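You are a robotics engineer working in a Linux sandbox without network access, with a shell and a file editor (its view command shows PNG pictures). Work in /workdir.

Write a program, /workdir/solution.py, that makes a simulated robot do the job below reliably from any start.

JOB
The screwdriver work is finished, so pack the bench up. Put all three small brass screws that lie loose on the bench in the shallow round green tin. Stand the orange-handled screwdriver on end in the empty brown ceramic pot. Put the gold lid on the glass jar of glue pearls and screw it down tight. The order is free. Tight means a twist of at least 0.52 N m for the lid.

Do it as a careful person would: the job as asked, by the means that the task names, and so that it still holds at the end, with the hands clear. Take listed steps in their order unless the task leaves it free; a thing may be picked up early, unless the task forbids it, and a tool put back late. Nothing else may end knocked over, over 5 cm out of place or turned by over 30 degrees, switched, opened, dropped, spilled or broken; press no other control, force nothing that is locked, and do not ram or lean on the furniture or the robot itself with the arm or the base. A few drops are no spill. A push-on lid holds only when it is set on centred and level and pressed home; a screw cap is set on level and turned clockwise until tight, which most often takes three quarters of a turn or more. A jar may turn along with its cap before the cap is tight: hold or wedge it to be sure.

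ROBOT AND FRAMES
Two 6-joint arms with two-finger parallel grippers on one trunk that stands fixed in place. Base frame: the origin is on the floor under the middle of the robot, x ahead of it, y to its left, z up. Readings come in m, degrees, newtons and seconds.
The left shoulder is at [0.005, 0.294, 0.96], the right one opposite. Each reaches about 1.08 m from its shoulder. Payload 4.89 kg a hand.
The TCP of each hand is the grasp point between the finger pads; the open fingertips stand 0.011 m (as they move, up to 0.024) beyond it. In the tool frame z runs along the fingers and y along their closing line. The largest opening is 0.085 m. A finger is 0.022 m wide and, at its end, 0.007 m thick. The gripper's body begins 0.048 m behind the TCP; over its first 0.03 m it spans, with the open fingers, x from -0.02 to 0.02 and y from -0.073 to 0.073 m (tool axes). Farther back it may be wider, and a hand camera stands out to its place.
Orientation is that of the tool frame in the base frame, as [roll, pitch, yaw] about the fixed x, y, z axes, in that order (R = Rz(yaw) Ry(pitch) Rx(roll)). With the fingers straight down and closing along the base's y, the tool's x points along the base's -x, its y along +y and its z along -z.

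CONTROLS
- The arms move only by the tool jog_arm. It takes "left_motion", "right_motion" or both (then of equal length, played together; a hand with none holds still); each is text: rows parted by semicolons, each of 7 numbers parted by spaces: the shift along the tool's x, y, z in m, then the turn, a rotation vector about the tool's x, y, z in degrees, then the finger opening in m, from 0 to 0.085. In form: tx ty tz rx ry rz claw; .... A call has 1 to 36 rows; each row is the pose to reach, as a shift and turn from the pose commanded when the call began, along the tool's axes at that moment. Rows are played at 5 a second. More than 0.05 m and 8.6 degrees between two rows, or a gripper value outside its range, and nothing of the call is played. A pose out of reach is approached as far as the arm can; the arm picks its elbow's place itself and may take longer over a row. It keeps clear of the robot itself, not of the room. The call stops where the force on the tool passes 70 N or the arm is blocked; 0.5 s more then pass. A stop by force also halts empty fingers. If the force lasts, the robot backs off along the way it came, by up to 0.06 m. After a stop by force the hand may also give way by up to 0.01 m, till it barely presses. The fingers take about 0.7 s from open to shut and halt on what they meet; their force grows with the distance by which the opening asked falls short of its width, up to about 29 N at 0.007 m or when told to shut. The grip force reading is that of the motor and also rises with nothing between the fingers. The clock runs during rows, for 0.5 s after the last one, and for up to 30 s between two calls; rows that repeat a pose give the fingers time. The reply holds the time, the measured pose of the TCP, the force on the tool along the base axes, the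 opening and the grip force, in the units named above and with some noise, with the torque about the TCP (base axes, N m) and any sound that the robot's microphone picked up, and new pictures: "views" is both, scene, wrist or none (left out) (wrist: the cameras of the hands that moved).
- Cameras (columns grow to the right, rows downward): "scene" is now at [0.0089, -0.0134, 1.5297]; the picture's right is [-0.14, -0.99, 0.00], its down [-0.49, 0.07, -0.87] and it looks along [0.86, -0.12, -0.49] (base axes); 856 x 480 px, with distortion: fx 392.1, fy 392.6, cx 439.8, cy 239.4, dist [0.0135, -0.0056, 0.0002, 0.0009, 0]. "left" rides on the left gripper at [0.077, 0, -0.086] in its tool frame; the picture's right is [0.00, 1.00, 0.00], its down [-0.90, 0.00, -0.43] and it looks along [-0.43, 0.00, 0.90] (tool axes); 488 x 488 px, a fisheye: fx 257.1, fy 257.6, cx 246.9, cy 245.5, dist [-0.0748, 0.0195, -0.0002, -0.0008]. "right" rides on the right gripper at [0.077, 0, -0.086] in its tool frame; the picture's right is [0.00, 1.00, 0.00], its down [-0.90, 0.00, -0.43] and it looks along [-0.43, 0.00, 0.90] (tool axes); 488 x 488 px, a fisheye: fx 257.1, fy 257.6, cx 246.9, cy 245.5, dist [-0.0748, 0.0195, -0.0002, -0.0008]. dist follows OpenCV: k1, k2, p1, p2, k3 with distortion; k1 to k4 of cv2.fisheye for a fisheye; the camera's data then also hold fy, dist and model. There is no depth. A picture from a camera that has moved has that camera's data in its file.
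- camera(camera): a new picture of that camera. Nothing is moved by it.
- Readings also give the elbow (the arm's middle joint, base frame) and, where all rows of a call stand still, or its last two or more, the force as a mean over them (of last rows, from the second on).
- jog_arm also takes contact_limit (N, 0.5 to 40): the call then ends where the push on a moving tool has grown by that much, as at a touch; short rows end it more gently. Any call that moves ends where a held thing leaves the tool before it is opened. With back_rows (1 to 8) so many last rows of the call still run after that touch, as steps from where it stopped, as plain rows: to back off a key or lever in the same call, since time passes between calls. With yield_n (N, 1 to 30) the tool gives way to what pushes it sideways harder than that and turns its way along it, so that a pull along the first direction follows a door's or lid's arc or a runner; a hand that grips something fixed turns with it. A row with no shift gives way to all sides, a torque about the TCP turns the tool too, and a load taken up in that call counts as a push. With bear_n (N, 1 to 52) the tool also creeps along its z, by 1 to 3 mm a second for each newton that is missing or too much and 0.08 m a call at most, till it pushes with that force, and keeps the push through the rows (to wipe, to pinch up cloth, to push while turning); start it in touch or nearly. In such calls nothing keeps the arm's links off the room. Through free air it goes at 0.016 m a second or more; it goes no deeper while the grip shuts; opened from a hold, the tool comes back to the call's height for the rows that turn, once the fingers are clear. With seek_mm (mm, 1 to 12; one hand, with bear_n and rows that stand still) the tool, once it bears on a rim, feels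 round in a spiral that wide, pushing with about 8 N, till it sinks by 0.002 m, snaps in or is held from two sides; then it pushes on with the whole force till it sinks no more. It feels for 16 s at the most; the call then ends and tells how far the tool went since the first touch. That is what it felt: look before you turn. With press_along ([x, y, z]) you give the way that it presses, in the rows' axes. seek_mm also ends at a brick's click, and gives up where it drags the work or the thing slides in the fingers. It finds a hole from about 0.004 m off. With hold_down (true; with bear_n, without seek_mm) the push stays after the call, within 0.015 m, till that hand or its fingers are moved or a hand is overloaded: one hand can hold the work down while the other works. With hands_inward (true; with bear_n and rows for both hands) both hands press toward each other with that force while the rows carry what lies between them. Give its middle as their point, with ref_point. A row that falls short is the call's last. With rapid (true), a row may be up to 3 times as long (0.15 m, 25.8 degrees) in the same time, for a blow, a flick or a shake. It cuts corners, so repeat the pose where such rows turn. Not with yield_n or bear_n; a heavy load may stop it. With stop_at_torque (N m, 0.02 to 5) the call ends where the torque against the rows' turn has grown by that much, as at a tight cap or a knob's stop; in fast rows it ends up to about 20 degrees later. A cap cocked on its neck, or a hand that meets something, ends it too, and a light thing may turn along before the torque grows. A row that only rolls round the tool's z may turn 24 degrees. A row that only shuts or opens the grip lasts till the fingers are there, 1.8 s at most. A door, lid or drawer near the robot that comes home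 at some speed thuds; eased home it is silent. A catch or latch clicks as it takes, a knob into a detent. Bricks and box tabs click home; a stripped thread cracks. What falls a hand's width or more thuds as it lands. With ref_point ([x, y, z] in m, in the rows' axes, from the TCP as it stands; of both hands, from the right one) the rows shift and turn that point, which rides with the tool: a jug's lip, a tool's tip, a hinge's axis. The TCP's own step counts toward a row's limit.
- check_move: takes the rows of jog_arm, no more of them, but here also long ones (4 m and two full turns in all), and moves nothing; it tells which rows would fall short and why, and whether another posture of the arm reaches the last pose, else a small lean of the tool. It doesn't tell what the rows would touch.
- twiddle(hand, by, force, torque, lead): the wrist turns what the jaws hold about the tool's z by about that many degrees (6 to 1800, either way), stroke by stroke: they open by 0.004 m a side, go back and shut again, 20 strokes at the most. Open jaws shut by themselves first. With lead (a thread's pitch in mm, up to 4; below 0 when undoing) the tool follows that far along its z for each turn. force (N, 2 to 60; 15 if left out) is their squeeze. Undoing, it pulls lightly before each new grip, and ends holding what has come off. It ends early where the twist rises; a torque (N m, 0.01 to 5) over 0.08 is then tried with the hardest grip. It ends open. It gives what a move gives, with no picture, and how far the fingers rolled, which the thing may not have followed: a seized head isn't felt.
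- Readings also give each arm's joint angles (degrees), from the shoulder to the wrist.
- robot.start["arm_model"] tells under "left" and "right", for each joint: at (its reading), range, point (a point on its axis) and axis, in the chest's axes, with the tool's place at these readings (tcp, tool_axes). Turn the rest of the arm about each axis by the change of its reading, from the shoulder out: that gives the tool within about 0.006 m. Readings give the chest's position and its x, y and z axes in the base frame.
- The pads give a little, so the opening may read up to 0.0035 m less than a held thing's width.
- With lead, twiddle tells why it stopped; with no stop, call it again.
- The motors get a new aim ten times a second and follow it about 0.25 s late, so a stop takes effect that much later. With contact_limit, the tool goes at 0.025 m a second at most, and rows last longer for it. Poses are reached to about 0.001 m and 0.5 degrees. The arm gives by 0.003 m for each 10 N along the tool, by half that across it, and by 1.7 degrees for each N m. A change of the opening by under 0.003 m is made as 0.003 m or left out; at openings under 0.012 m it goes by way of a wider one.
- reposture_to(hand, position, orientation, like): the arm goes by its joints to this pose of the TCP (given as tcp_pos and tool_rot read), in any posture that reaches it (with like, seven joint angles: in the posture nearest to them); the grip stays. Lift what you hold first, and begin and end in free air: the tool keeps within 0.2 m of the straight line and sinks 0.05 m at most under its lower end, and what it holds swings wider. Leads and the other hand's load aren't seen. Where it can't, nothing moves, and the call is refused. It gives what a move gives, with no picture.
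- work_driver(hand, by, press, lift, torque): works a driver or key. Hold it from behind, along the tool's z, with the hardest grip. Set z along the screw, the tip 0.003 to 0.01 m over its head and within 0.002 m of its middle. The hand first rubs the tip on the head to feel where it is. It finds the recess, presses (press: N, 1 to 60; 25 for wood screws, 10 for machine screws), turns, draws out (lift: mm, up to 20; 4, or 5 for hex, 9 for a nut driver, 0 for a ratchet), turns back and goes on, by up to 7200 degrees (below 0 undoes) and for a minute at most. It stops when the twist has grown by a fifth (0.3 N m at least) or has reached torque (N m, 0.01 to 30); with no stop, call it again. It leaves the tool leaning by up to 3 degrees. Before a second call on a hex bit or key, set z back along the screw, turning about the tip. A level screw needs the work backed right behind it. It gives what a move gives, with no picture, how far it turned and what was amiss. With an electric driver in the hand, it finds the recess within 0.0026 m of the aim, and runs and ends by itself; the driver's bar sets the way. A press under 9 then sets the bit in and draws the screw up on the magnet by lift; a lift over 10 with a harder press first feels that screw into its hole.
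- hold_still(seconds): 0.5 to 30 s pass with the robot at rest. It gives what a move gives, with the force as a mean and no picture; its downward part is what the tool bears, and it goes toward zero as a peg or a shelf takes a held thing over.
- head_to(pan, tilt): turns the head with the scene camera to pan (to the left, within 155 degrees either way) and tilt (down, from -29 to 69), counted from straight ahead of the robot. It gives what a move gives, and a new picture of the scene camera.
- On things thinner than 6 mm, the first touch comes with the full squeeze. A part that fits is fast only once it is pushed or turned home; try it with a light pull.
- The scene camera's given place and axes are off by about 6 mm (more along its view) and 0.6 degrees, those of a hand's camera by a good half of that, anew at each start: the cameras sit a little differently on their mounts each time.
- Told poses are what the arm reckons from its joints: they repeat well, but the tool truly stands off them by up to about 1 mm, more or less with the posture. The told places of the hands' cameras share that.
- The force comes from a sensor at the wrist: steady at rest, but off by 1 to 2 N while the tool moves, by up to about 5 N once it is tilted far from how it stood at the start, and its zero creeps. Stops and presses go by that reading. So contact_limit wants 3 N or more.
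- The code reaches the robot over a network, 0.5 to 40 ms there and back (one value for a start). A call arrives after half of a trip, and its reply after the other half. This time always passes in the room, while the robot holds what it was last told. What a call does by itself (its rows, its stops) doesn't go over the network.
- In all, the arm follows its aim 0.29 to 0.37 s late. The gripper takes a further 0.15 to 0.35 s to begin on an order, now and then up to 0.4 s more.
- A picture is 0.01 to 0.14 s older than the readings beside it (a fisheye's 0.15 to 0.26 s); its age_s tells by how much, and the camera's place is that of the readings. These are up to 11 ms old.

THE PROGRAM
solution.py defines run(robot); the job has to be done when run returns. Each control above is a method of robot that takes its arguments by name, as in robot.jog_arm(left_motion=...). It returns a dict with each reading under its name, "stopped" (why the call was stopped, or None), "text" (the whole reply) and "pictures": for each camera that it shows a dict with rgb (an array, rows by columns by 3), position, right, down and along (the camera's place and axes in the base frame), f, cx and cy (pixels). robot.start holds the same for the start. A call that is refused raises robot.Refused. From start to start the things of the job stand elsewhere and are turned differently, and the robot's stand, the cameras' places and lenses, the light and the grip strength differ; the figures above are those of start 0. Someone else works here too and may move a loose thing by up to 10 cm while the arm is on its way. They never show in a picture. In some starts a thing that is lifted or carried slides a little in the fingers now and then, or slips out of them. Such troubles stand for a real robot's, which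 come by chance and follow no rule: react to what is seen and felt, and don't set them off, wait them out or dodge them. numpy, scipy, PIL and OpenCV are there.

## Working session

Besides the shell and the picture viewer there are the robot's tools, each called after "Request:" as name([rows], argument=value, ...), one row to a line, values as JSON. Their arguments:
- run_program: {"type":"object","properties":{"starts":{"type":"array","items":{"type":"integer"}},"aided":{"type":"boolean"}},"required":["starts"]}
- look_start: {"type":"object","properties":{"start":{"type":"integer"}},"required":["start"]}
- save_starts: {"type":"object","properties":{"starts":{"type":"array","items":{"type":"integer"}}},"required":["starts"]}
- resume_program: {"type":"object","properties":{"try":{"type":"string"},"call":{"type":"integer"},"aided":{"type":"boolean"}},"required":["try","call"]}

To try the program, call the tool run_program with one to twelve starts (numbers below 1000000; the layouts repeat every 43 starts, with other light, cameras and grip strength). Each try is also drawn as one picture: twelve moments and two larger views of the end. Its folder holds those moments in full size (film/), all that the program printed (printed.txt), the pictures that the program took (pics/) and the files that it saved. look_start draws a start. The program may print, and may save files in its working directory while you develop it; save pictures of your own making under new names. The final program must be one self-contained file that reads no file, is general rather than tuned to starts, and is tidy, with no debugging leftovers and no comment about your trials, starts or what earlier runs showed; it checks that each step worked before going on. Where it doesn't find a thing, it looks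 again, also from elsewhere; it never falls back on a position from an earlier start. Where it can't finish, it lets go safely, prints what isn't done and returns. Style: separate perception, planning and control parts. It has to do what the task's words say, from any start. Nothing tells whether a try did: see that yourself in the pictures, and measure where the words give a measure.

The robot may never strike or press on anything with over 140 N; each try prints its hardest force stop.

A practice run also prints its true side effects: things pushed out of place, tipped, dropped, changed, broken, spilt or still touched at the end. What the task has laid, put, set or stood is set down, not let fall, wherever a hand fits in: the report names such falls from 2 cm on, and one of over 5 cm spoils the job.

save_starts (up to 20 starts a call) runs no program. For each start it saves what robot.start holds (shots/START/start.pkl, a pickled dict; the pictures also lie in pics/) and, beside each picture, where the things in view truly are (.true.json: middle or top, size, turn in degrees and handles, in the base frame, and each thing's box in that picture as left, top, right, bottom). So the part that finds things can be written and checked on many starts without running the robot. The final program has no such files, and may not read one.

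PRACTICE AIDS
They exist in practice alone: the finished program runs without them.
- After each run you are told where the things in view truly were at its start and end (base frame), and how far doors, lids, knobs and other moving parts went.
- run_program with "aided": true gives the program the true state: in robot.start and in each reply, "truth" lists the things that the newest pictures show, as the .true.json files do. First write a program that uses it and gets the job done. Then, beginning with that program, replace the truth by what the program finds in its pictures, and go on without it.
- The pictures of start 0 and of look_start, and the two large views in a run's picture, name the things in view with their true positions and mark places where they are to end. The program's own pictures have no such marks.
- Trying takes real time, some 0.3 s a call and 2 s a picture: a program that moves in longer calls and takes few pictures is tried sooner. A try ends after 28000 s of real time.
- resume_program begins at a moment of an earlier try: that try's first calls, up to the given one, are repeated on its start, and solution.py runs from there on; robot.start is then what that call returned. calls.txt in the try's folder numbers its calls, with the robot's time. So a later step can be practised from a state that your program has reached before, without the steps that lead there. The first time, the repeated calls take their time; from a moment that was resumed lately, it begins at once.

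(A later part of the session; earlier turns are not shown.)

```bash
cd /workdir && sed -n 1,520p solution.py
```

```text
"""Packs up the bench: screws into the tin, screwdriver into the pot, lid tight on the glue jar.

The file has five parts: geometry, perception (pictures to a model of the bench), planning (that
model to reachable, collision-free poses), control (poses to robot calls) and the job itself.
Lengths are in metres, angles in degrees, positions in the robot's base frame.
"""
import contextlib
import copy
import itertools
import math
from collections import defaultdict
from dataclasses import dataclass, replace

import cv2
import numpy as np
from scipy import ndimage, optimize
from scipy.spatial.transform import Rotation


# ======================================================================================
# Geometry
# ======================================================================================

LEFT, UP = np.eye(3)[1:]


class Trouble(Exception):
    """A step did not work out; the job puts itself in order and tries again."""


class OutOfReach(Trouble):
    """No hand can do what a step needs."""


class OutOfSight(Trouble):
    """A thing does not show where it was expected."""


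def unit(vector):
    return np.asarray(vector, float) / np.linalg.norm(vector)


def wrap(angle):
    return (angle + 180.0) % 360.0 - 180.0


def direction(heading):
    """Level unit vector(s) at the given heading(s)."""
    angle = np.radians(heading)
    return np.stack([np.cos(angle), np.sin(angle), np.zeros_like(angle)], axis=-1)


def heading_of(vector):
    return math.degrees(math.atan2(vector[1], vector[0]))


def apart(a, b):
    """Level distance between two points."""
    return math.hypot(a[0] - b[0], a[1] - b[1])


def at_height(point, z):
    return np.array([point[0], point[1], z])


def turn(axis, angle):
    return Rotation.from_rotvec(unit(axis) * angle, degrees=True).as_matrix()


def tool_axes(heading, lean=0.0, roll=0.0):
    """Fingers down, closing across `heading`, the camera on the side that faces away from it.

    `lean` swings the fingers toward the heading, `roll` swings them to its left.
    """
    angles = np.stack(np.broadcast_arrays(180.0 - roll, lean, heading + 180.0), axis=-1)
    return Rotation.from_euler("xyz", angles, degrees=True).as_matrix()


def make_pose(position, axes):
    """One pose, or a stack of them."""
    position = np.asarray(position, float)
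    pose = np.zeros(np.broadcast_shapes(position.shape[:-1], axes.shape[:-2]) + (4, 4))
    pose[..., :3, :3], pose[..., :3, 3], pose[..., 3, 3] = axes, position, 1.0
    return pose


def level_pose(position, heading):
    return make_pose(position, turn(UP, heading))


def pose_holding(point, axes, local):
    """The pose with these axes that brings the tool-frame point `local` to `point`."""
    return make_pose(point - np.einsum("...ij,...j->...i", axes, local), axes)


def shifted(pose, shift):
    return make_pose(pose[..., :3, 3] + shift, pose[..., :3, :3])


def backed(pose, distance):
    """The pose drawn back along its own z."""
    return shifted(pose, -distance * pose[..., :3, 2])


def rolled(pose, angle):
    """The pose turned about its own z: clockwise from above when the fingers point down."""
    return make_pose(pose[:3, 3], pose[:3, :3] @ turn(UP, angle))


def roll_between(a, b):
    """How far pose `b` is rolled from pose `a`."""
    return heading_of(a[:3, :3].T @ b[:3, 0])


def transform(pose, points):
    return np.asarray(points) @ np.swapaxes(pose[..., :3, :3], -1, -2) + pose[..., None, :3, 3]


def combinations_of(*choices):
    """All combinations of the choices, as one flat array for each of them."""
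    return [values.ravel() for values in np.meshgrid(*map(np.asarray, choices), indexing="ij")]


def pose_gap(a, b):
    """Distance and angle between two poses."""
    cosine = (np.trace(a[:3, :3].T @ b[:3, :3]) - 1) / 2
    return np.linalg.norm(b[:3, 3] - a[:3, 3]), math.degrees(math.acos(np.clip(cosine, -1, 1)))


def straight(start, end, step=0.03, swing=6.0):
    """Evenly spaced poses on the straight way from `start` (left out) to `end`."""
    length, angle = pose_gap(start, end)
    count = max(1, math.ceil(length / step), math.ceil(angle / swing))
    share = np.arange(1, count + 1)[:, None] / count
    rotation = Rotation.from_matrix(start[:3, :3].T @ end[:3, :3]).as_rotvec()
    poses = np.tile(np.eye(4), (count, 1, 1))
    poses[:, :3, :3] = start[:3, :3] @ Rotation.from_rotvec(share * rotation).as_matrix()
    poses[:, :3, 3] = start[:3, 3] + share * (end[:3, 3] - start[:3, 3])
    return poses


def balls_along(start, end, radius, count):
    """Rows of (x, y, z, radius) for balls strung from `start` to `end`."""
    return np.column_stack([np.linspace(start, end, count), np.full(count, radius)])



OPEN, SHUT = 0.085, 0.0
CAMERA_PLACE = np.array([0.077, 0.0, -0.086])
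CAMERA_AXES = np.column_stack([LEFT, unit([-0.90, 0.0, -0.43]), unit([-0.43, 0.0, 0.90])])
IMAGE_CIRCLE = 264


def fingertip(opening):
    """How far the fingertips stand beyond the TCP; they advance as the fingers close."""
    return np.interp(opening, [0.015, 0.03, 0.045, 0.058, 0.07, 0.085],
                     [0.0242, 0.0234, 0.0215, 0.0191, 0.0157, 0.0107])


def finger_balls(opening):
    """The two pads and their backing, as balls in the tool frame."""
    tip, half = fingertip(opening), opening / 2
    parts = []
    for side in (-1, 1):
        pad, back = side * (half + 0.0035), side * (half + 0.007)
        for x in (-0.0075, 0.0, 0.0075):
            parts.append(balls_along([x, pad, tip - 0.0035], [x, pad, tip - 0.012], 0.0037, 2))
        for x in (-0.0045, 0.0045):
            parts.append(balls_along([x, back, tip - 0.012], [x, back, tip - 0.034], 0.007, 4))
    return np.vstack(parts)


def hand_balls(opening):
    """Linkages, body and camera, as balls in the tool frame."""
    tip, half = fingertip(opening), opening / 2
    parts = [balls_along([0, 0, -0.11], [0, 0, -0.20], 0.042, 5),
             balls_along([0.035, 0, -0.105], [0.06, 0, -0.10], 0.013, 2),
             [[0, 0, -0.08, 0.031], [-0.032, 0, -0.095, 0.02], [0.081, 0, -0.096, 0.023]]]
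    for side in (-1, 1):
        parts.append([[0, side * 0.02, -0.066, 0.019], [0, side * 0.022, -0.09, 0.023]])
        for x in (-0.007, 0.007):
            parts.append(balls_along([x, side * (half + 0.02), tip - 0.05],
                                     [x, side * (0.054 + 0.1 * half), -0.074 - 0.3 * half], 0.012, 4))
            parts.append(balls_along([x, side * (half + 0.008), tip - 0.046],
                                     [x, side * 0.02, -0.06], 0.011, 3))
    return np.vstack(parts)


# ======================================================================================
# Perception
# ======================================================================================

ROUGH_BENCH_HEIGHT = 0.935
TIN_FLOOR = 0.004
POT_FLOOR = 0.006
SCREW_AREA = 0.00014
MOVED_BY_AT_MOST = 0.11
LIGHT, RED, YELLOW, ORANGE, GLARE = range(5)


def ramp(values, low, high):
    return np.clip((values - low) / (high - low), 0.0, 1.0).astype(np.float32)


def blur(image, sigma):
    return cv2.GaussianBlur(image.astype(np.float32), (0, 0), sigma)


def shrink(mask, cells):
    return cv2.erode(mask.astype(np.uint8), np.ones((2 * cells + 1,) * 2, np.uint8)) > 0


def peak(score):
    """Index of the largest value, to a fraction of a cell, and that value."""
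    top = np.array(np.unravel_index(np.argmax(score), score.shape))
    index = top.astype(float)
    for axis, step in enumerate(np.eye(2, dtype=int)):
        if 0 < top[axis] < score.shape[axis] - 1:
            before, at, after = (score[tuple(top + k * step)] for k in (-1, 0, 1))
            index[axis] += 0.5 * (after - before) / (2 * at - before - after + 1e-9)
    return index, float(score[tuple(top)])


@dataclass(frozen=True)
class Grid:
    """A level raster over the bench: rows run along x, columns along y."""
    corner: tuple
    shape: tuple
    cell: float

    @classmethod
    def between(cls, low, high, cell):
        return cls((low[0], low[1]), tuple(round((high[i] - low[i]) / cell) + 1 for i in (0, 1)), cell)

    @classmethod
    def around(cls, point, radius, cell):
        return cls.between(np.subtract(point[:2], radius), np.add(point[:2], radius), cell)

    def with_cell(self, cell):
        return Grid.between(self.corner, self.place(np.subtract(self.shape, 1), 0.0), cell)

    def place(self, index, z):
        level = np.asarray(index, float) * self.cell + self.corner
        return np.concatenate([level, np.full(level.shape[:-1] + (1,), z)], axis=-1)

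    def index(self, points):
        return (np.asarray(points)[..., :2] - self.corner) / self.cell

    def points(self, z):
        return self.place(np.moveaxis(np.indices(self.shape), 0, -1), z)


class Lens:
    """A hand camera's fisheye optics, and how its true mount differs from the told one."""

    def __init__(self, picture):
        self.focal = np.array([picture["f"], picture["fy"]])
        self.centre = np.array([picture["cx"], picture["cy"]])
        self.bend = [*picture["dist"][3::-1], 1.0]
        self.mount = np.zeros(6)

    def _spread(self, angle):
        return angle * np.polyval(self.bend, angle ** 2)

    def pixels(self, local):
        aside = np.hypot(local[..., 0], local[..., 1]) + 1e-9
        scale = self._spread(np.arctan2(aside, local[..., 2])) / aside
        return local[..., :2] * scale[..., None] * self.focal + self.centre

    def rays(self, pixels):
        flat = (np.asarray(pixels, float) - self.centre) / self.focal
        spread, angles = np.linalg.norm(flat, axis=-1, keepdims=True) + 1e-9, np.linspace(0, 1.2, 400)
        angle = np.interp(spread, self._spread(angles), angles)
        return np.concatenate([flat / spread * np.sin(angle), np.cos(angle)], axis=-1)


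def tones_of(rgb, on_bench):
    """A picture's tones: log ratios to the bench's colour, which takes out exposure and colour cast.

    LIGHT is the brightness, RED is red over green, YELLOW is green over blue. A clipped channel is
    taken to be as bright as on wood, but for ORANGE as on the screwdriver. GLARE marks the clipping.
    """
    red, green, blue = np.moveaxis(np.log(rgb.astype(np.float32) + 8.0), -1, 0)
    red_clipped, green_clipped = (ramp(rgb[..., channel], 243.0, 252.0) for channel in (0, 1))
    glare = ramp(np.minimum(red, green), math.log(235), math.log(252))

    def on_wood(values, usable=True, shade=np.inf):
        wooden = on_bench & usable & (red > green + 0.02) & (np.abs(green - blue - 0.27) < 0.16)
        return np.median(values[wooden & (green > np.percentile(green[wooden], 80) - shade)]) if wooden.any() else 0.0

    wood_red = on_wood(red - green, red_clipped == 0, 0.2)
    wood_yellow = on_wood(green - blue, green_clipped == 0, 0.2)
    green += green_clipped * np.maximum(blue + wood_yellow - green, 0.0)
    red += red_clipped * np.maximum(green + wood_red - red, 0.0)
    light, redder, yellower = (red + green + blue) / 3, red - green - wood_red, green - blue - wood_yellow
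    orange = redder + red_clipped * np.maximum(1.5 * yellower - redder, 0.0)
    return np.dstack([light - on_wood(light), redder, yellower, orange, glare])


class View:
    """The tones of one picture, with the parts masked out that show the robot's own hand."""

    def __init__(self, picture, lens, opening):
        self.lens = lens
        self.told = make_pose(picture["position"], np.column_stack(
            [picture["right"], picture["down"], picture["along"]]))
        self.clear = np.ones(picture["rgb"].shape[:2], np.uint8)
        self._mask_hand(opening)
        self.tones = tones_of(picture["rgb"], (self.clear > 0) & self._over_bench())

    def _over_bench(self):
        """Which pixels look at the middle of the bench's depth, rather than at the floor or the wall."""
        rays = self.lens.rays(np.dstack(np.indices(self.clear.shape)[::-1])) @ self.told[:3, :3].T
        x, _, z = self.told[:3, 3]
        return np.abs(x + rays[..., 0] * (ROUGH_BENCH_HEIGHT - z) / np.minimum(rays[..., 2], -0.001) - 0.82) < 0.2

    def _mask_hand(self, opening):
        rows, columns = np.indices(self.clear.shape)
        self.clear[np.hypot(columns - self.lens.centre[0], rows - self.lens.centre[1]) > IMAGE_CIRCLE] = 0
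        balls = np.vstack([finger_balls(opening), hand_balls(opening)])
        local = (balls[:, :3] - CAMERA_PLACE) @ CAMERA_AXES
        for centre, radius in zip(local, balls[:, 3]):
            distance = np.linalg.norm(centre)
            if centre[2] > 0.4 * distance and distance > 2 * radius:
                size = self.lens.focal[0] * math.asin((radius + 0.002) / distance)
                cv2.circle(self.clear, tuple(int(v) for v in self.lens.pixels(centre)), int(size), 0, -1)

    def without(self, outlines):
        """The view with bodies masked out as well, each given by points on its outline."""
        view = copy.copy(self)
        view.clear = self.clear.copy()
        for outline in outlines:
            if np.all((outline - self.pose[:3, 3]) @ self.pose[:3, 2] > 0):
                cv2.fillConvexPoly(view.clear, cv2.convexHull(self.pixels(outline).round().astype(np.int32)), 0)
        return view

    @property
    def pose(self):
        mount = self.lens.mount
        return self.told @ make_pose(mount[:3], Rotation.from_rotvec(mount[3:]).as_matrix())

    def pixels(self, points):
        pose = self.pose
        return self.lens.pixels((points - pose[:3, 3]) @ pose[:3, :3])

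    def sample(self, points):
        """The tones seen at a two-dimensional array of points, and which of them are in sight."""
        where = self.pixels(points).astype(np.float32)
        return (cv2.remap(self.tones, where, None, cv2.INTER_LINEAR, borderMode=cv2.BORDER_REPLICATE),
                cv2.remap(self.clear, where, None, cv2.INTER_NEAREST) > 0)

    def trust(self, points):
        """How much this view counts at the points: most where it looks steeply and from near by."""
        sight = self.pose[:3, 3] - points
        distance = np.linalg.norm(sight, axis=-1)
        return (np.maximum(sight[..., 2], 0.0) / distance) ** 3 * (0.25 / distance) ** 2


def match_specks(views, grid, level, half=10, reach=14):
    """Specks of the bench top that show in two views: the views' numbers and the specks' rays."""
    points, plans = grid.points(level), []
    for view in views:
        tones, seen = view.sample(points)
        grey, eye = tones[..., LIGHT], view.pose[:3, 3]
        seen &= np.linalg.norm(points - eye, axis=-1) < 1.5 * (eye[2] - level)
        calm = shrink(seen & (np.abs(blur(grey, 3) - blur(grey, 12)) < 0.12), half)
        plans.append((blur(grey, 1) - blur(grey, 5), calm))
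    numbers, rays, size = [], [], half + reach
    for pair in itertools.combinations(range(len(views)), 2):
        (first, calm), (second, also_calm) = (plans[number] for number in pair)
        usable = np.pad((calm & also_calm)[size:-size, size:-size], size).astype(np.uint8)
        corners = cv2.goodFeaturesToTrack(first, 60, 0.03, 12, mask=usable, blockSize=5)
        for column, row in [] if corners is None else corners[:, 0].astype(int):
            index, likeness = peak(cv2.matchTemplate(
                second[row - size:row + size + 1, column - size:column + size + 1],
                first[row - half:row + half + 1, column - half:column + half + 1], cv2.TM_CCOEFF_NORMED))
            if likeness > 0.7:
                places = grid.place([(row, column), index - reach + (row, column)], level)
                numbers.append(pair)
                rays.append([(place - views[number].pose[:3, 3]) @ views[number].pose[:3, :3]
                             for number, place in zip(pair, places)])
    return np.array(numbers, int).reshape(-1, 2), np.array(rays).reshape(-1, 2, 3)


def calibrate(views, grid, level):
    """Corrects the cameras' mounts until the views agree on the specks; returns the bench's height.

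    Each view may also stand off by a little on its own, as the arm does from posture to posture.
    """
    numbers, rays = match_specks(views, grid, level)
    lenses = list(dict.fromkeys(view.lens for view in views))
    owner = [lenses.index(view.lens) for view in views]
    told = np.array([view.told for view in views])
    spread = np.concatenate([[0.001], np.tile([0.003] * 3 + [0.005] * 3, len(lenses)),
                             np.full(3 * len(views), 0.0005)])

    def unpack(guess):
        rise, mounts, offsets = np.split(guess * spread, [1, 1 + 6 * len(lenses)])
        return level + rise[0], mounts.reshape(-1, 6), offsets.reshape(-1, 3)

    def gaps(guess):
        height, mounts, offsets = unpack(guess)
        eyes = told[:, :3, 3] + np.einsum("vij,vj->vi", told[:, :3, :3], mounts[owner, :3]) + offsets
        axes = told[:, :3, :3] @ Rotation.from_rotvec(mounts[owner, 3:]).as_matrix()
        sight = np.einsum("mkij,mkj->mki", axes[numbers], rays)
        hits = eyes[numbers] + sight * (height - eyes[numbers][..., 2:]) / sight[..., 2:]
        return hits[:, 0, :2] - hits[:, 1, :2]

    guess = np.zeros(len(spread))
    for tolerance in (0.008, 0.004, 0.002, 0.001, 0.0007, 0.0007):
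        weights = 1 / (1 + np.sum(gaps(guess) ** 2, axis=1, keepdims=True) / tolerance ** 2) / 0.0005
        guess = optimize.least_squares(lambda x: np.concatenate([(gaps(x) * weights).ravel(), x]), guess).x
    height, mounts, _ = unpack(guess)
    for lens, mount in zip(lenses, mounts):
        lens.mount = mount
    return height


def contrast(tone, cell, span):
    """By how much a tone exceeds its median over the surroundings, which are `span` wide."""
    coarse = cv2.resize(tone, None, fx=5 * cell / span, fy=5 * cell / span, interpolation=cv2.INTER_AREA)
    return tone - cv2.resize(cv2.medianBlur(coarse, 5), tone.shape[::-1])


def green_cue(tones, cell):
    return ramp(-tones[..., RED], 0.16, 0.3)


def gold_cue(tones, cell):
    """Yellow, or a highlight: brighter than the bench, if only by little where the picture is clipped."""
    yellow = ramp(tones[..., YELLOW], 0.04, 0.22) * ramp(-tones[..., RED], -0.14, -0.06)
    brighter = np.minimum(contrast(tones[..., LIGHT], cell, 0.125), tones[..., LIGHT] + 0.1)
    return np.maximum(yellow, ramp(brighter + 0.2 * tones[..., GLARE], 0.24, 0.38))


def hollow_cue(tones, cell):
    """Brown and in deep shade, with the shade's edge brought out."""
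    light = tones[..., LIGHT]
    shade = (ramp(-light, 0.3, 0.9) + ramp(blur(light, 0.003 / cell) - light, -0.12, 0.12)) / 2
    return shade * ramp(-np.abs(blur(tones[..., RED], 0.002 / cell)), -0.2, -0.1)


def orange_cue(tones, cell):
    return ramp(tones[..., ORANGE], 0.1, 0.22)


def rubber_cue(tones, cell):
    return ramp(-tones[..., YELLOW], 0.06, 0.14) * ramp(-tones[..., LIGHT], 0.1, 0.35)


def speck_cue(tones, cell):
    """Whatever stands out from the surface around it in shade or hue."""
    light, yellow = (contrast(tones[..., tone], cell, 0.025) for tone in (LIGHT, YELLOW))
    return ramp(np.hypot(light / 0.4, yellow / 0.17), 0.25, 1.0)


def brass_cue(tones, cell):
    """Specks that glint, or have a yellow close by that is purer than that of wood or stains."""
    window = np.ones((2 * round(0.0016 / cell) + 1,) * 2, np.uint8)
    light, red, yellow, _, glare = np.moveaxis(blur(tones, 0.0015 / cell), -1, 0)
    glint = glare * (1 - blur(glare, 0.008 / cell)) ** 4
    glint += 0.25 * np.maximum(light - blur(light, 0.003 / cell) - 0.02, 0.0)
    golden = ramp(cv2.dilate(yellow - 1.8 * np.abs(red), window) + cv2.dilate(glint, window), -0.025, 0.03)
    return cv2.morphologyEx(speck_cue(tones, cell), cv2.MORPH_CLOSE, window) * golden


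def clutter_cue(tones, cell):
    """Whatever is not plain bench top."""
    hue = np.hypot(tones[..., RED], tones[..., YELLOW])
    foreign = np.maximum(ramp(hue, 0.08, 0.16), ramp(-tones[..., LIGHT], 0.6, 1.0))
    return np.maximum(speck_cue(tones, cell), foreign)


def glare_cue(tones, cell):
    return tones[..., GLARE] * ramp(tones[..., LIGHT], 0.05, 0.2)


def merge(views, grid, z, cues):
    """Each cue on the level plane at height z, averaged over the views."""
    points = grid.points(z)
    totals, weights = np.zeros((len(cues), *grid.shape), np.float32), np.full(grid.shape, 0.01, np.float32)
    for view in views:
        tones, seen = view.sample(points)
        weight = view.trust(points) * shrink(seen, 2)
        totals += [weight * cue(tones, grid.cell) for cue in cues]
        weights += weight
    return dict(zip(cues, totals / weights))


@dataclass(frozen=True)
class Round:
    """A kind of upright round thing: its size, and the rings of a cue that mark it at some height.

    Each band is (inner radius, outer radius, weight). A full fit scores about 1.
    """
    name: str
    radius: float
    height: float
    hollow: bool
    marked_at: float
    cue: object
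    bands: tuple
    least_fit: float

    def distance(self, local):
        aside = np.hypot(local[..., 0], local[..., 1]) - self.radius
        aside, above = np.abs(aside + 0.002) - 0.002 if self.hollow else aside, local[..., 2] - self.height
        return np.hypot(np.maximum(aside, 0), np.maximum(above, 0)) + np.minimum(np.maximum(aside, above), 0)

    def balls(self):
        ring = direction(np.arange(0.0, 360.0, 30.0)) * (self.radius - 0.007)
        heights = np.linspace(0.007, self.height - 0.007, math.ceil(self.height / 0.03))
        return np.array([[x, y, z, 0.007] for x, y, _ in ring for z in heights])

    def outline(self):
        ring = direction(np.arange(0.0, 360.0, 20.0)) * self.radius
        return np.vstack([ring, ring + self.height * UP])

    def _fits(self, views, grid, level):
        half = math.ceil(max(outer for _, outer, _ in self.bands) / grid.cell) + 1
```

```bash
cd /workdir && sed -n 521,1010p solution.py
```

```text
        radius = np.hypot(*np.mgrid[-half:half + 1, -half:half + 1]) * grid.cell
        rings = [ramp(np.minimum(radius - inner, outer - radius), -grid.cell / 2, grid.cell / 2)
                 for inner, outer, _ in self.bands]
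        kernel = sum(ring / ring.sum() * weight for ring, (*_, weight) in zip(rings, self.bands))
        points = grid.points(level + self.marked_at)
        total, weights = np.zeros(grid.shape), np.full(grid.shape, 0.01)
        for view in views:
            tones, seen = view.sample(points)
            in_sight = cv2.filter2D(seen.astype(np.float32), -1, np.abs(kernel) / np.abs(kernel).sum())
            weight = view.trust(points) * ramp(in_sight, 0.5, 0.9) ** 2
            fit = cv2.filter2D(self.cue(tones, grid.cell) * seen, -1, kernel) / np.maximum(in_sight, 0.7)
            total, weights = total + weight * fit, weights + weight
        return total / weights

    def sightings(self, views, area, level, allowed):
        """Yields the best place for such a thing among the allowed cells, and the fit there."""
        rough = area.place(peak(self._fits(views, area, level) * allowed)[0], level)
        close = Grid.around(rough, self.radius + 0.025, 0.0005)
        nearby = np.linalg.norm(close.points(level) - rough, axis=-1) < 0.008
        index, fit = peak(self._fits(views, close, level) * nearby)
        yield level_pose(close.place(index, level), 0.0), fit


@dataclass(frozen=True)
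class Patch:
    """A strip on both sides of a long thing's axis, from `start` to `end` as seen from its middle."""
    cue: object
    start: float
    end: float
    outer: float
    inner: float = 0.0

    def mean(self, marks, grid, middles, heading):
        """The cue's mean over the strip, for each of the places given for the thing's middle."""
        along = np.linspace(self.start, self.end, 11)[1::2, None, None] * direction(heading)
        across = np.linspace(self.inner, self.outer, 5)[1::2, None] * direction(heading + 90.0)
        offsets = (along + np.vstack([-across, across])).reshape(-1, 3)
        where = grid.index(middles[:, None] + offsets)[..., ::-1].astype(np.float32)
        return cv2.remap(marks[self.cue], where, None, cv2.INTER_LINEAR).mean(axis=1)


@dataclass(frozen=True)
class Long:
    """A kind of long thing that lies flat: patches that must show their cue, and some that must not.

    `spine` lists (place along the axis, radius); `blank` pairs each patch with its weight.
    """
    name: str
    length: float
    axis_height: float
    spine: tuple
    marked: tuple
    blank: tuple
    least_fit: float

    @property
    def height(self):
        return 2 * self.axis_height

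    def balls(self):
        return np.array([[along, 0.0, self.axis_height, radius] for along, radius in self.spine])

    def distance(self, local):
        return np.min([np.linalg.norm(local - ball[:3], axis=-1) - ball[3] for ball in self.balls()], axis=0)

    def _fits(self, marks, grid, middles, headings):
        fits = []
        for heading in headings:
            marked = [patch.mean(marks, grid, middles, heading) for patch in self.marked]
            spoilt = sum(weight * patch.mean(marks, grid, middles, heading) for patch, weight in self.blank)
            fits.append((np.mean(marked, axis=0) + np.min(marked, axis=0)) / 2 - spoilt)
        return np.array(fits)

    def sightings(self, views, area, level, allowed):
        """Yields places for such a thing among the allowed cells, the best first, and their fits."""
        patches = self.marked + tuple(patch for patch, _ in self.blank)
        marks = merge(views, area, level + self.axis_height, list({patch.cue for patch in patches}))
        marks = {cue: mark * allowed for cue, mark in marks.items()}
        promise = marks[next(patch.cue for patch in self.marked if patch.start < 0 < patch.end)].ravel()
        strongest = np.argsort(promise)[-30000:]
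        middles = area.points(level).reshape(-1, 3)[strongest[promise[strongest] > 0.25]]
        if not len(middles):
            return
        step = math.degrees(0.005 / self.length)
        headings = np.arange(0.0, 360.0, step)
        fits = self._fits(marks, area, middles, headings)
        while len(middles):
            row, column = np.unravel_index(np.argmax(fits), fits.shape)
            places = Grid.around(middles[column], 0.003, 0.0005).points(level).reshape(-1, 3)
            turns = headings[row] + np.linspace(-step, step, 13)
            fine = self._fits(marks, area, places, turns)
            row, column = np.unravel_index(np.argmax(fine), fine.shape)
            frame = level_pose(places[column], turns[row])
            yield frame, float(fine[row, column])
            local = transform(np.linalg.inv(frame), area.points(level + self.axis_height))
            taken = (np.abs(local[..., 0]) < self.length / 2 + 0.002) & (np.abs(local[..., 1]) < 0.005)
            marks = {cue: mark * ~taken for cue, mark in marks.items()}
            along, across, _ = transform(np.linalg.inv(frame), middles).T
            others = np.hypot(along / 0.8, across / 0.3) > self.length
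            middles, fits = middles[others], fits[:, others]


TIN = Round("tin", 0.044, 0.02, True, 0.02, green_cue,
            ((0.0, 0.038, 0.3), (0.038, 0.044, 0.7), (0.044, 0.05, -0.7), (0.05, 0.06, -0.3)), 0.45)
POT = Round("pot", 0.03, 0.085, True, 0.085, hollow_cue,
            ((0.0, 0.023, 0.4), (0.023, 0.026, 0.9), (0.026, 0.029, -1.3)), 0.5)
JAR = Round("jar", 0.034, 0.108, False, 0.092, gold_cue,
            ((0.021, 0.0255, -0.7), (0.0258, 0.0288, 1.4), (0.029, 0.034, -0.7)), 0.38)
LID = Round("lid", 0.029, 0.015, False, 0.013, gold_cue,
            ((0.0, 0.025, 0.4), (0.025, 0.0285, 0.6), (0.0285, 0.032, -0.6), (0.032, 0.04, -0.4)), 0.38)
SHUT_JAR = replace(LID, name="jar", radius=0.034, height=0.115, marked_at=0.111)
STANDING_SCREW = Round("screw", 0.006, 0.029, False, 0.005, brass_cue, ((0.0, 0.005, 1.0), (0.008, 0.016, -1.0)), 0.6)
FULL_POT = replace(POT, radius=0.04, height=0.21, hollow=False)
DRIVER = Long("screwdriver", 0.204, 0.0155,
              ((-0.087, 0.015), (-0.07, 0.017), (-0.053, 0.017), (-0.036, 0.015), (-0.022, 0.0135),
               (-0.01, 0.0135), *((along, 0.005) for along in np.linspace(0.01, 0.098, 9))),
              (Patch(orange_cue, -0.102, -0.086, 0.013), Patch(rubber_cue, -0.085, -0.024, 0.013),
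               Patch(orange_cue, -0.023, 0.001, 0.0125), Patch(speck_cue, 0.005, 0.1, 0.0025)),
              ((Patch(orange_cue, -0.084, -0.026, 0.02), 0.3), (Patch(orange_cue, 0.003, 0.012, 0.016), 0.3),
               (Patch(speck_cue, 0.02, 0.1, 0.012, 0.007), 0.4)), 0.33)
SCREW = Long("screw", 0.029, 0.004, ((-0.011, 0.0035), (-0.004, 0.0035), (0.003, 0.004), (0.01, 0.006)),
             (Patch(brass_cue, -0.013, -0.006, 0.0018), Patch(brass_cue, -0.006, 0.001, 0.0022),
              Patch(brass_cue, 0.001, 0.008, 0.0024), Patch(brass_cue, 0.008, 0.013, 0.0045)),
             ((Patch(clutter_cue, -0.016, 0.004, 0.009, 0.0055), 0.45),
              (Patch(clutter_cue, 0.004, 0.016, 0.011, 0.0075), 0.45),
              (Patch(clutter_cue, -0.024, -0.017, 0.004), 0.35), (Patch(clutter_cue, 0.017, 0.024, 0.004), 0.35),
              (Patch(clutter_cue, -0.025, 0.025, 0.022, 0.011), 0.6)), 0.2)


@dataclass(eq=False)
class Thing:
    """One thing of the job. Its frame lies under its middle, x along its axis (toward a tip or head)."""
    kind: object
    frame: np.ndarray
    fit: float = 1.0

    @property
    def place(self):
        return self.frame[:3, 3]

    @property
    def heading(self):
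        return heading_of(self.frame[:3, 0])

    @property
    def doubtful(self):
        """Stains and glints can pass for a screw with a poor fit."""
        return self.kind is SCREW and self.fit < 0.5

    def distance(self, points):
        return self.kind.distance(transform(np.linalg.inv(self.frame), points))


def sweep_heights(views, grid, level, tallest=0.1, step=0.003):
    """For each cell, the height at which the views' edges fall together; 0 where none do."""
    heights, points, plans = np.arange(0.0, tallest, step), grid.points(level), []
    for view in views:
        tones, seen = view.sample(points)
        detail = blur(tones[..., LIGHT], 0.001 / grid.cell) - blur(tones[..., LIGHT], 0.004 / grid.cell)
        detail /= np.sqrt(blur(detail ** 2, 0.005 / grid.cell) + 0.04 ** 2)
        weight = np.sqrt(view.trust(points)) * shrink(seen, 3)
        plans.append(np.dstack([detail * weight, weight]).astype(np.float32))
    agreement = []
    for height in heights:
        layers = []
        for view, plan in zip(views, plans):
            eye = view.pose[:3, 3]
            scale = 1 - height / (eye[2] - level)
            toward_eye = np.column_stack([scale * np.eye(2), grid.index(eye)[::-1] * (1 - scale)])
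            layers.append(cv2.warpAffine(plan, toward_eye, grid.shape[::-1]))
        pairs = blur(np.sum(layers, axis=0) ** 2 - np.sum(np.square(layers), axis=0), 0.006 / grid.cell)
        agreement.append(pairs[..., 0] / (pairs[..., 1] + 0.02))
    return np.where(np.max(agreement, axis=0) > 0.22, heights[np.argmax(agreement, axis=0)], 0.0)


def smooth_relief(heights, raised, cell):
    """Drops crumbs, fills gaps, and gives each raised cell the median height of those around it."""
    raised = ndimage.binary_opening(raised, np.ones((3, 3)))
    window, median = round(0.04 / cell), np.zeros(heights.shape)
    count = ndimage.uniform_filter(raised.astype(float), window)
    for height in np.unique(heights[raised]):
        as_high = ndimage.uniform_filter((raised & (heights >= height)).astype(float), window)
        median[as_high > 0.5 * count + 1e-6] = height
    filled = ndimage.binary_fill_holes(ndimage.binary_closing(raised, np.ones((window // 3,) * 2)))
    pieces, _ = ndimage.label(filled)
    return median * filled * (np.bincount(pieces.ravel())[pieces] * cell ** 2 > 0.0006)


class Bench:
    """What is known of the bench: its top, the fixed clutter on it and the things of the job."""

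    AREA = Grid.between((0.52, -0.72), (1.14, 0.56), 0.002)

    def __init__(self):
        self.level, self.edge = ROUGH_BENCH_HEIGHT, self.AREA.corner[0]
        self.relief = np.zeros(self.AREA.shape)
        self.things, self.standing = [], []

    def all_of(self, kind):
        return [thing for thing in self.things if thing.kind.name == kind.name]

    def clearance(self, points, but=()):
        """Distance from the points to the nearest thing of the job."""
        distances = [thing.distance(points) for thing in self.things if thing not in but and not thing.doubtful]
        return np.min(distances + [np.ones(points.shape[:-1])], axis=0)

    def covered(self, points, margin):
        """Which points of the top lie under or within `margin` of a thing other than a screw."""
        covered = np.zeros(points.shape[:-1], bool)
        for thing in self.things:
            if isinstance(thing.kind, Round):
                covered |= np.linalg.norm((points - thing.place)[..., :2], axis=-1) < thing.kind.radius + margin
            elif thing.kind is DRIVER:
                covered |= thing.distance(points + DRIVER.axis_height * UP) < margin
        return covered

    def relief_at(self, points):
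        return ndimage.map_coordinates(self.relief, np.moveaxis(self.AREA.index(points), -1, 0), order=0)

    def pitfalls(self, points, drop, load):
        """How bad it would be for the load to fall this far at the points.

        It may stray off the edge, the more so from a height, or land among clutter or in a vessel.
        """
        harm = 4.0 * drop + 3.0 * ramp((self.edge - points[..., 0]) / (0.03 + 0.7 * drop), -1.0, 0.0)
        harm += 0.5 * (self.relief_at(points) > 0)
        for thing in self.things:
            if isinstance(thing.kind, Round) and thing is not load:
                aside = np.linalg.norm((points - thing.place)[..., :2], axis=-1) - thing.kind.radius
                harm += 3.0 * ramp(-aside, -0.04, -0.01) * (drop > max(thing.kind.height, 0.05))
        return harm

    def calibrate(self, views):
        self.level = calibrate(views, self.AREA.with_cell(0.001), self.level)

    def map_clutter(self, views):
        points, cell = self.AREA.points(self.level), self.AREA.cell
        clutter, glare = merge(views, self.AREA, self.level, [clutter_cue, glare_cue]).values()
        in_view = np.any([view.sample(points)[1] for view in views], axis=0)
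        self.edge = points[np.argmax(np.median(np.where(in_view, clutter, 1.0), axis=1) < 0.3), 0, 0]
        heights = sweep_heights(views, self.AREA, self.level)
        raised = (heights > 0.005) & (blur(clutter + glare, 0.006 / cell) > 0.22) & (points[..., 0] > self.edge + 0.03)
        self.relief = smooth_relief(heights, raised & ~self.covered(points, 0.015), cell)

    def sight(self, views, kind, near=None, within=0.0):
        """The things of this kind that the views show, anywhere or within a distance of a point."""
        small = kind.name == SCREW.name
        if near is None:
            area = self.AREA.with_cell(0.001) if small else self.AREA
        else:
            area = Grid.around(near, within + (DRIVER.length / 2 if kind is DRIVER else 0.06), 0.001)
        points = area.points(self.level)
        allowed = np.ones(area.shape, bool)
        if small:
            allowed = (points[..., 0] > self.edge + 0.002) & ~self.covered(points, 0.004)
            outlines = [thing.place + thing.kind.outline() for thing in self.things if isinstance(thing.kind, Round)]
            views = [view.without(outlines) for view in views]
        if kind is STANDING_SCREW:
            allowed &= points[..., 0] > self.edge + 0.012
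            allowed &= np.linalg.norm((points - near)[..., :2], axis=-1) < within
        found = []
        for frame, fit in itertools.islice(kind.sightings(views, area, self.level, allowed), 10 if small else 1):
            on_top = not small or self.relief_at(frame[None, :3, 3])[0] < 0.015
            if fit > kind.least_fit and on_top and (near is None or apart(frame[:3, 3], near) < within):
                found.append(Thing(kind, frame, fit))
        return sorted(found, key=lambda thing: -thing.fit)

    def find_things(self, views, lifted, slips):
        """Models the bench anew.

        What has been `lifted` may be in its place by now; near the `slips`, a screw may have landed on its head.
        """
        jar_before, self.things = self.all_of(JAR), []
        tin, pot, jar, lid, driver = (self.sight(views, kind) for kind in (TIN, POT, JAR, LID, DRIVER))
        if lifted[LID.name]:
            shut = jar_before and self.sight(views, SHUT_JAR, jar_before[0].place, MOVED_BY_AT_MOST)
            shut = shut or self.sight(views, SHUT_JAR)
            if shut and all(shut[0].fit > rival.fit for rival in jar + lid):
                jar, lid = shut, []
        if pot and lifted[DRIVER.name] and collar_shows(pot[0], views):
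            pot[0].kind, driver = FULL_POT, []
        self.things = tin + pot + jar + lid + driver
        self.map_clutter(views)
        screws = self.sight(views, SCREW)[:5]
        self.things += screws
        suspects = slips if all(screw.doubtful for screw in screws) else []
        self.standing = [screw for place in suspects for screw in self.sight(views, STANDING_SCREW, place, 0.1)]

    def review(self, view):
        """Makes sure that the view shows none of the tall things in a new place."""
        for thing in self.all_of(POT) + self.all_of(JAR):
            for found in self.sight([view], thing.kind, thing.place, MOVED_BY_AT_MOST):
                if found.fit > 0.45 and apart(found.place, thing.place) > 0.025:
                    thing.frame = found.frame
                    raise Trouble(f"the {thing.kind.name} has been moved")

    def relocate(self, thing, view):
        """Corrects a thing's place from a close view."""
        found = self.sight([view], thing.kind, thing.place, 0.03 if thing.kind is SCREW else 0.018)
        if not found or found[0].fit < 0.33:
            raise OutOfSight(f"the {thing.kind.name} does not show where it was expected")
        thing.frame, thing.fit = found[0].frame, found[0].fit


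def screws_in(tin, view):
    """How many screws lie in the tin, and points that cover them."""
    grid = Grid.around(tin.place, TIN.radius, 0.0005)
    points = grid.points(tin.place[2] + TIN_FLOOR + SCREW.axis_height)
    tones, seen = view.sample(points)
    eye = view.pose[:3, 3]
    at_rim = points + (eye - points) * (tin.place[2] + TIN.height - points[..., 2:]) / (eye[2] - points[..., 2:])
    inside = np.maximum(*(np.linalg.norm((p - tin.place)[..., :2], axis=-1) for p in (points, at_rim))) < 0.04
    brass = seen & inside & (blur(green_cue(tones, grid.cell), 1.5) < 0.5)
    pieces, _ = ndimage.label(ndimage.binary_closing(brass, np.ones((5, 5))))
    shares = np.bincount(pieces.ravel()) * grid.cell ** 2 / SCREW_AREA
    shares[0] = 0.0
    return sum(max(1, round(share)) for share in shares if share > 0.3), points[shares[pieces] > 0.3][::5]


def orange_area(point, radius, view):
    """How much bright orange the view shows around a point, and what share of that spot is in sight."""
    toward = unit(view.pose[:3, 3] - point)
    across = unit(np.cross(toward, [0.01, 0.0, 1.0]))
    a, b = np.mgrid[-radius:radius:0.001, -radius:radius:0.001][..., None]
    tones, seen = view.sample(point + a * across + b * np.cross(toward, across))
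    return np.sum(ramp(tones[..., ORANGE], 0.22, 0.32) * seen) * 0.001 ** 2, seen.mean()


def collar_shows(pot, views):
    """Whether the screwdriver's orange collar shows in the pot's mouth."""
    mouth = pot.place + (POT.height + 0.013) * UP
    areas, in_sight = np.transpose([orange_area(mouth, 0.03, view) for view in views])
    distances = np.array([np.linalg.norm(view.pose[:3, 3] - mouth) for view in views])
    return np.average(areas, weights=(in_sight / distances) ** 4 + 1e-9) > 0.00019


def butt_shows(frame, view):
    """Whether the orange butt of a screwdriver with this frame shows in the view."""
    return orange_area(transform(frame, [[-0.093, 0.0, DRIVER.axis_height]])[0], 0.014, view)[0] > 0.00012

# ======================================================================================
# Planning
# ======================================================================================

TURNING_JOINTS = [0, 1, 3, 4, 5, 6]
PARKED = np.array([-48.0, -12.0, 84.0, 72.0, 90.0, -48.0])
SIDEWAYS = np.array([-20.0, -20.0, 100.0, -20.0, -90.0, 0.0])
JOINT_STEPS = np.array([1.0, 1.0, 2.0, 2.5, 2.5, 4.5])
FOREARM = slice(8, 12)
TRUNK_FRONT = 0.12
PLINTH = 0.006  # tall clutter may stand on a base too low to see, this high and this much wider
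HOVER = 0.06
HOLD_HOVER = 0.09
TRAVEL_HEIGHT = 0.17
CARRY_HEIGHT = 0.017
SCREW_HOLD = 0.008
COLLAR = -0.007
LID_GRIP = 0.0215
LID_SEAT = 0.0995
JAR_GRIP = 0.085
JAR_HOLD = 0.05
REGRIP_OPENING = 0.07


class Arm:
    """Closed-form kinematics of one six-joint arm, for batches of postures or poses."""

    def __init__(self, start, side):
        model, chest = start["arm_model"][side], np.array(start["chest position"])
        point = np.array(model["point"])[TURNING_JOINTS] + chest
        axis = np.array(model["axis"])[TURNING_JOINTS]
        reach = np.array(model["tcp"]) + chest - point[4]
        self.mirror = 1 if side == "left" else -1
        self.base = point[0]
        self.upper = np.linalg.norm(np.cross(point[2] - point[1], axis[1]))
        self.fore = np.linalg.norm(np.cross(point[3] - point[2], axis[1]))
        self.upper_offset = (point[1] - point[0]) @ axis[1]
        self.wrist_offset = (point[4] - point[0]) @ axis[1]
        self.wrist, self.tool = abs(reach @ axis[4]), abs(reach @ axis[5])
        self.limits = np.array(model["range"])[TURNING_JOINTS]

    def _chain(self, joints):
        angle = np.radians(joints)[..., None]
        out = direction(-self.mirror * joints[..., 0])
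        across = np.cross(UP, out)

        def pitched(pitch):
            return out * np.sin(pitch) + UP * np.cos(pitch)

        shoulder, bend, pitch, swing, spin = (angle[..., i, :] for i in range(1, 6))
        elbow = self.base + self.upper * pitched(shoulder)
        first = elbow + self.fore * pitched(shoulder + bend)
        second = first + self.wrist_offset * across
        link = pitched(shoulder + bend - pitch + np.pi / 2)
        third = second + self.wrist * link
        z = -pitched(shoulder + bend - pitch) * np.sin(swing) - self.mirror * across * np.cos(swing)
        x = -link * np.cos(spin) + self.mirror * np.cross(z, link) * np.sin(spin)
        return across, elbow, first, second, third, x, z

    def poses(self, joints):
        *_, third, x, z = self._chain(joints)
        poses = np.zeros(joints.shape[:-1] + (4, 4))
        poses[..., :3, :] = np.stack([x, np.cross(z, x), z, third + self.tool * z], axis=-1)
        poses[..., 3, 3] = 1.0
        return poses

    def link_balls(self, joints):
        """Centres (..., n, 3) and radii (n,) of balls that cover the links."""
        across, elbow, first, second, third, _, _ = self._chain(joints)
        shoulder, knee = self.base + self.upper_offset * across, elbow + self.upper_offset * across
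        centres = [shoulder + (knee - shoulder) * t for t in (0.4, 0.6, 0.8, 1.0)]
        centres += [elbow + (first - elbow) * t for t in np.linspace(0, 1, 8)]
        centres += [(first + second) / 2, second, (second + third) / 2, third]
        radii = [0.06] * 3 + [0.08, 0.08] + [0.05] * 6 + [0.062, 0.048, 0.064, 0.048, 0.064]
        return np.stack(centres, axis=-2), np.array(radii)

    def own_room(self, joints, opening):
        """The least gap between the hand and its own forearm, or between the wrist and the trunk."""
        links, radii = self.link_balls(joints)
        hand = hand_balls(opening)
        offsets = transform(self.poses(joints), hand[:, :3])[..., None, :] - links[..., None, FOREARM, :]
        to_forearm = np.linalg.norm(offsets, axis=-1) - hand[:, 3:] - radii[FOREARM]
        return np.minimum(to_forearm.min(axis=(-1, -2)) - 0.004, links[..., -1, 0] - radii[-1] - TRUNK_FRONT)

    def solve(self, poses, wrist=1):
        """Elbow-up joint angles for the poses, NaN where out of reach; `wrist` -1 flips the wrist."""
        x, z = poses[..., :3, 0], poses[..., :3, 2]
        centre = poses[..., :3, 3] - self.tool * z - self.base

        def dot(a, b):
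            return np.sum(a * b, axis=-1)

        with np.errstate(invalid="ignore"):
            heading = np.arctan2(centre[..., 1], centre[..., 0]) - np.arcsin(
                self.wrist_offset / np.hypot(centre[..., 0], centre[..., 1]))
            out = direction(np.degrees(heading))
            swing = wrist * np.arccos(np.clip(-self.mirror * dot(z, np.cross(UP, out)), -1, 1))
            dip = np.arctan2(-wrist * dot(z, out), -wrist * z[..., 2])
            link = out * np.cos(dip)[..., None] - UP * np.sin(dip)[..., None]
            end = centre - self.wrist * link
            ahead, above = dot(end, out), end[..., 2]
            bend = np.arccos((ahead ** 2 + above ** 2 - self.upper ** 2 - self.fore ** 2)
                             / (2 * self.upper * self.fore))
            shoulder = np.arctan2(ahead, above) - np.arctan2(
                self.fore * np.sin(bend), self.upper + self.fore * np.cos(bend))
            spin = np.arctan2(self.mirror * dot(x, np.cross(z, link)), -dot(x, link))
            joints = np.degrees(np.stack([-self.mirror * heading, shoulder, bend,
                                          shoulder + bend - dip, swing, spin], axis=-1))
            middle = self.limits.mean(axis=1)
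            return middle + wrap(joints - middle)

    def slack(self, joints):
        """Degrees left to the nearest joint limit or singular posture; negative if unusable."""
        to_limit = np.minimum(joints - self.limits[:, 0], self.limits[:, 1] - joints).min(axis=-1)
        to_singular = np.minimum(joints[..., 2] - 8.0, np.abs(joints[..., 4]) - 10.0)
        return np.nan_to_num(np.minimum(to_limit, to_singular) - 4.0, nan=-90.0)



@dataclass(frozen=True)
class Load:
    """A thing in a hand: its frame as seen from the tool, its width there, and where it was taken up."""
    thing: Thing
    local: np.ndarray
    width: float
    taken_at: np.ndarray

    @property
    def release_opening(self):
        return min(OPEN, 1.1 * self.width + 0.01)

    def balls(self):
        """Balls in the tool frame that cover the load, and a screw also if it swings round and hangs down."""
        balls = self.thing.kind.balls()
        hanging = [[0.0, 0.0, fingertip(SHUT) + 0.008, 0.006]] * (self.thing.kind is SCREW)
        return np.vstack([np.column_stack([transform(self.local, balls[:, :3]), balls[:, 3]]), *hanging])


@dataclass(frozen=True)
class Grasp:
    """A way to take a thing, or a stack of them: pose, opening to come with, width once shut, and cost."""
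    pose: np.ndarray
    opening: np.ndarray
    width: np.ndarray
    cost: np.ndarray

    def __getitem__(self, which):
        return Grasp(self.pose[which], self.opening[which], self.width[which], self.cost[which])

    def load(self, thing):
```

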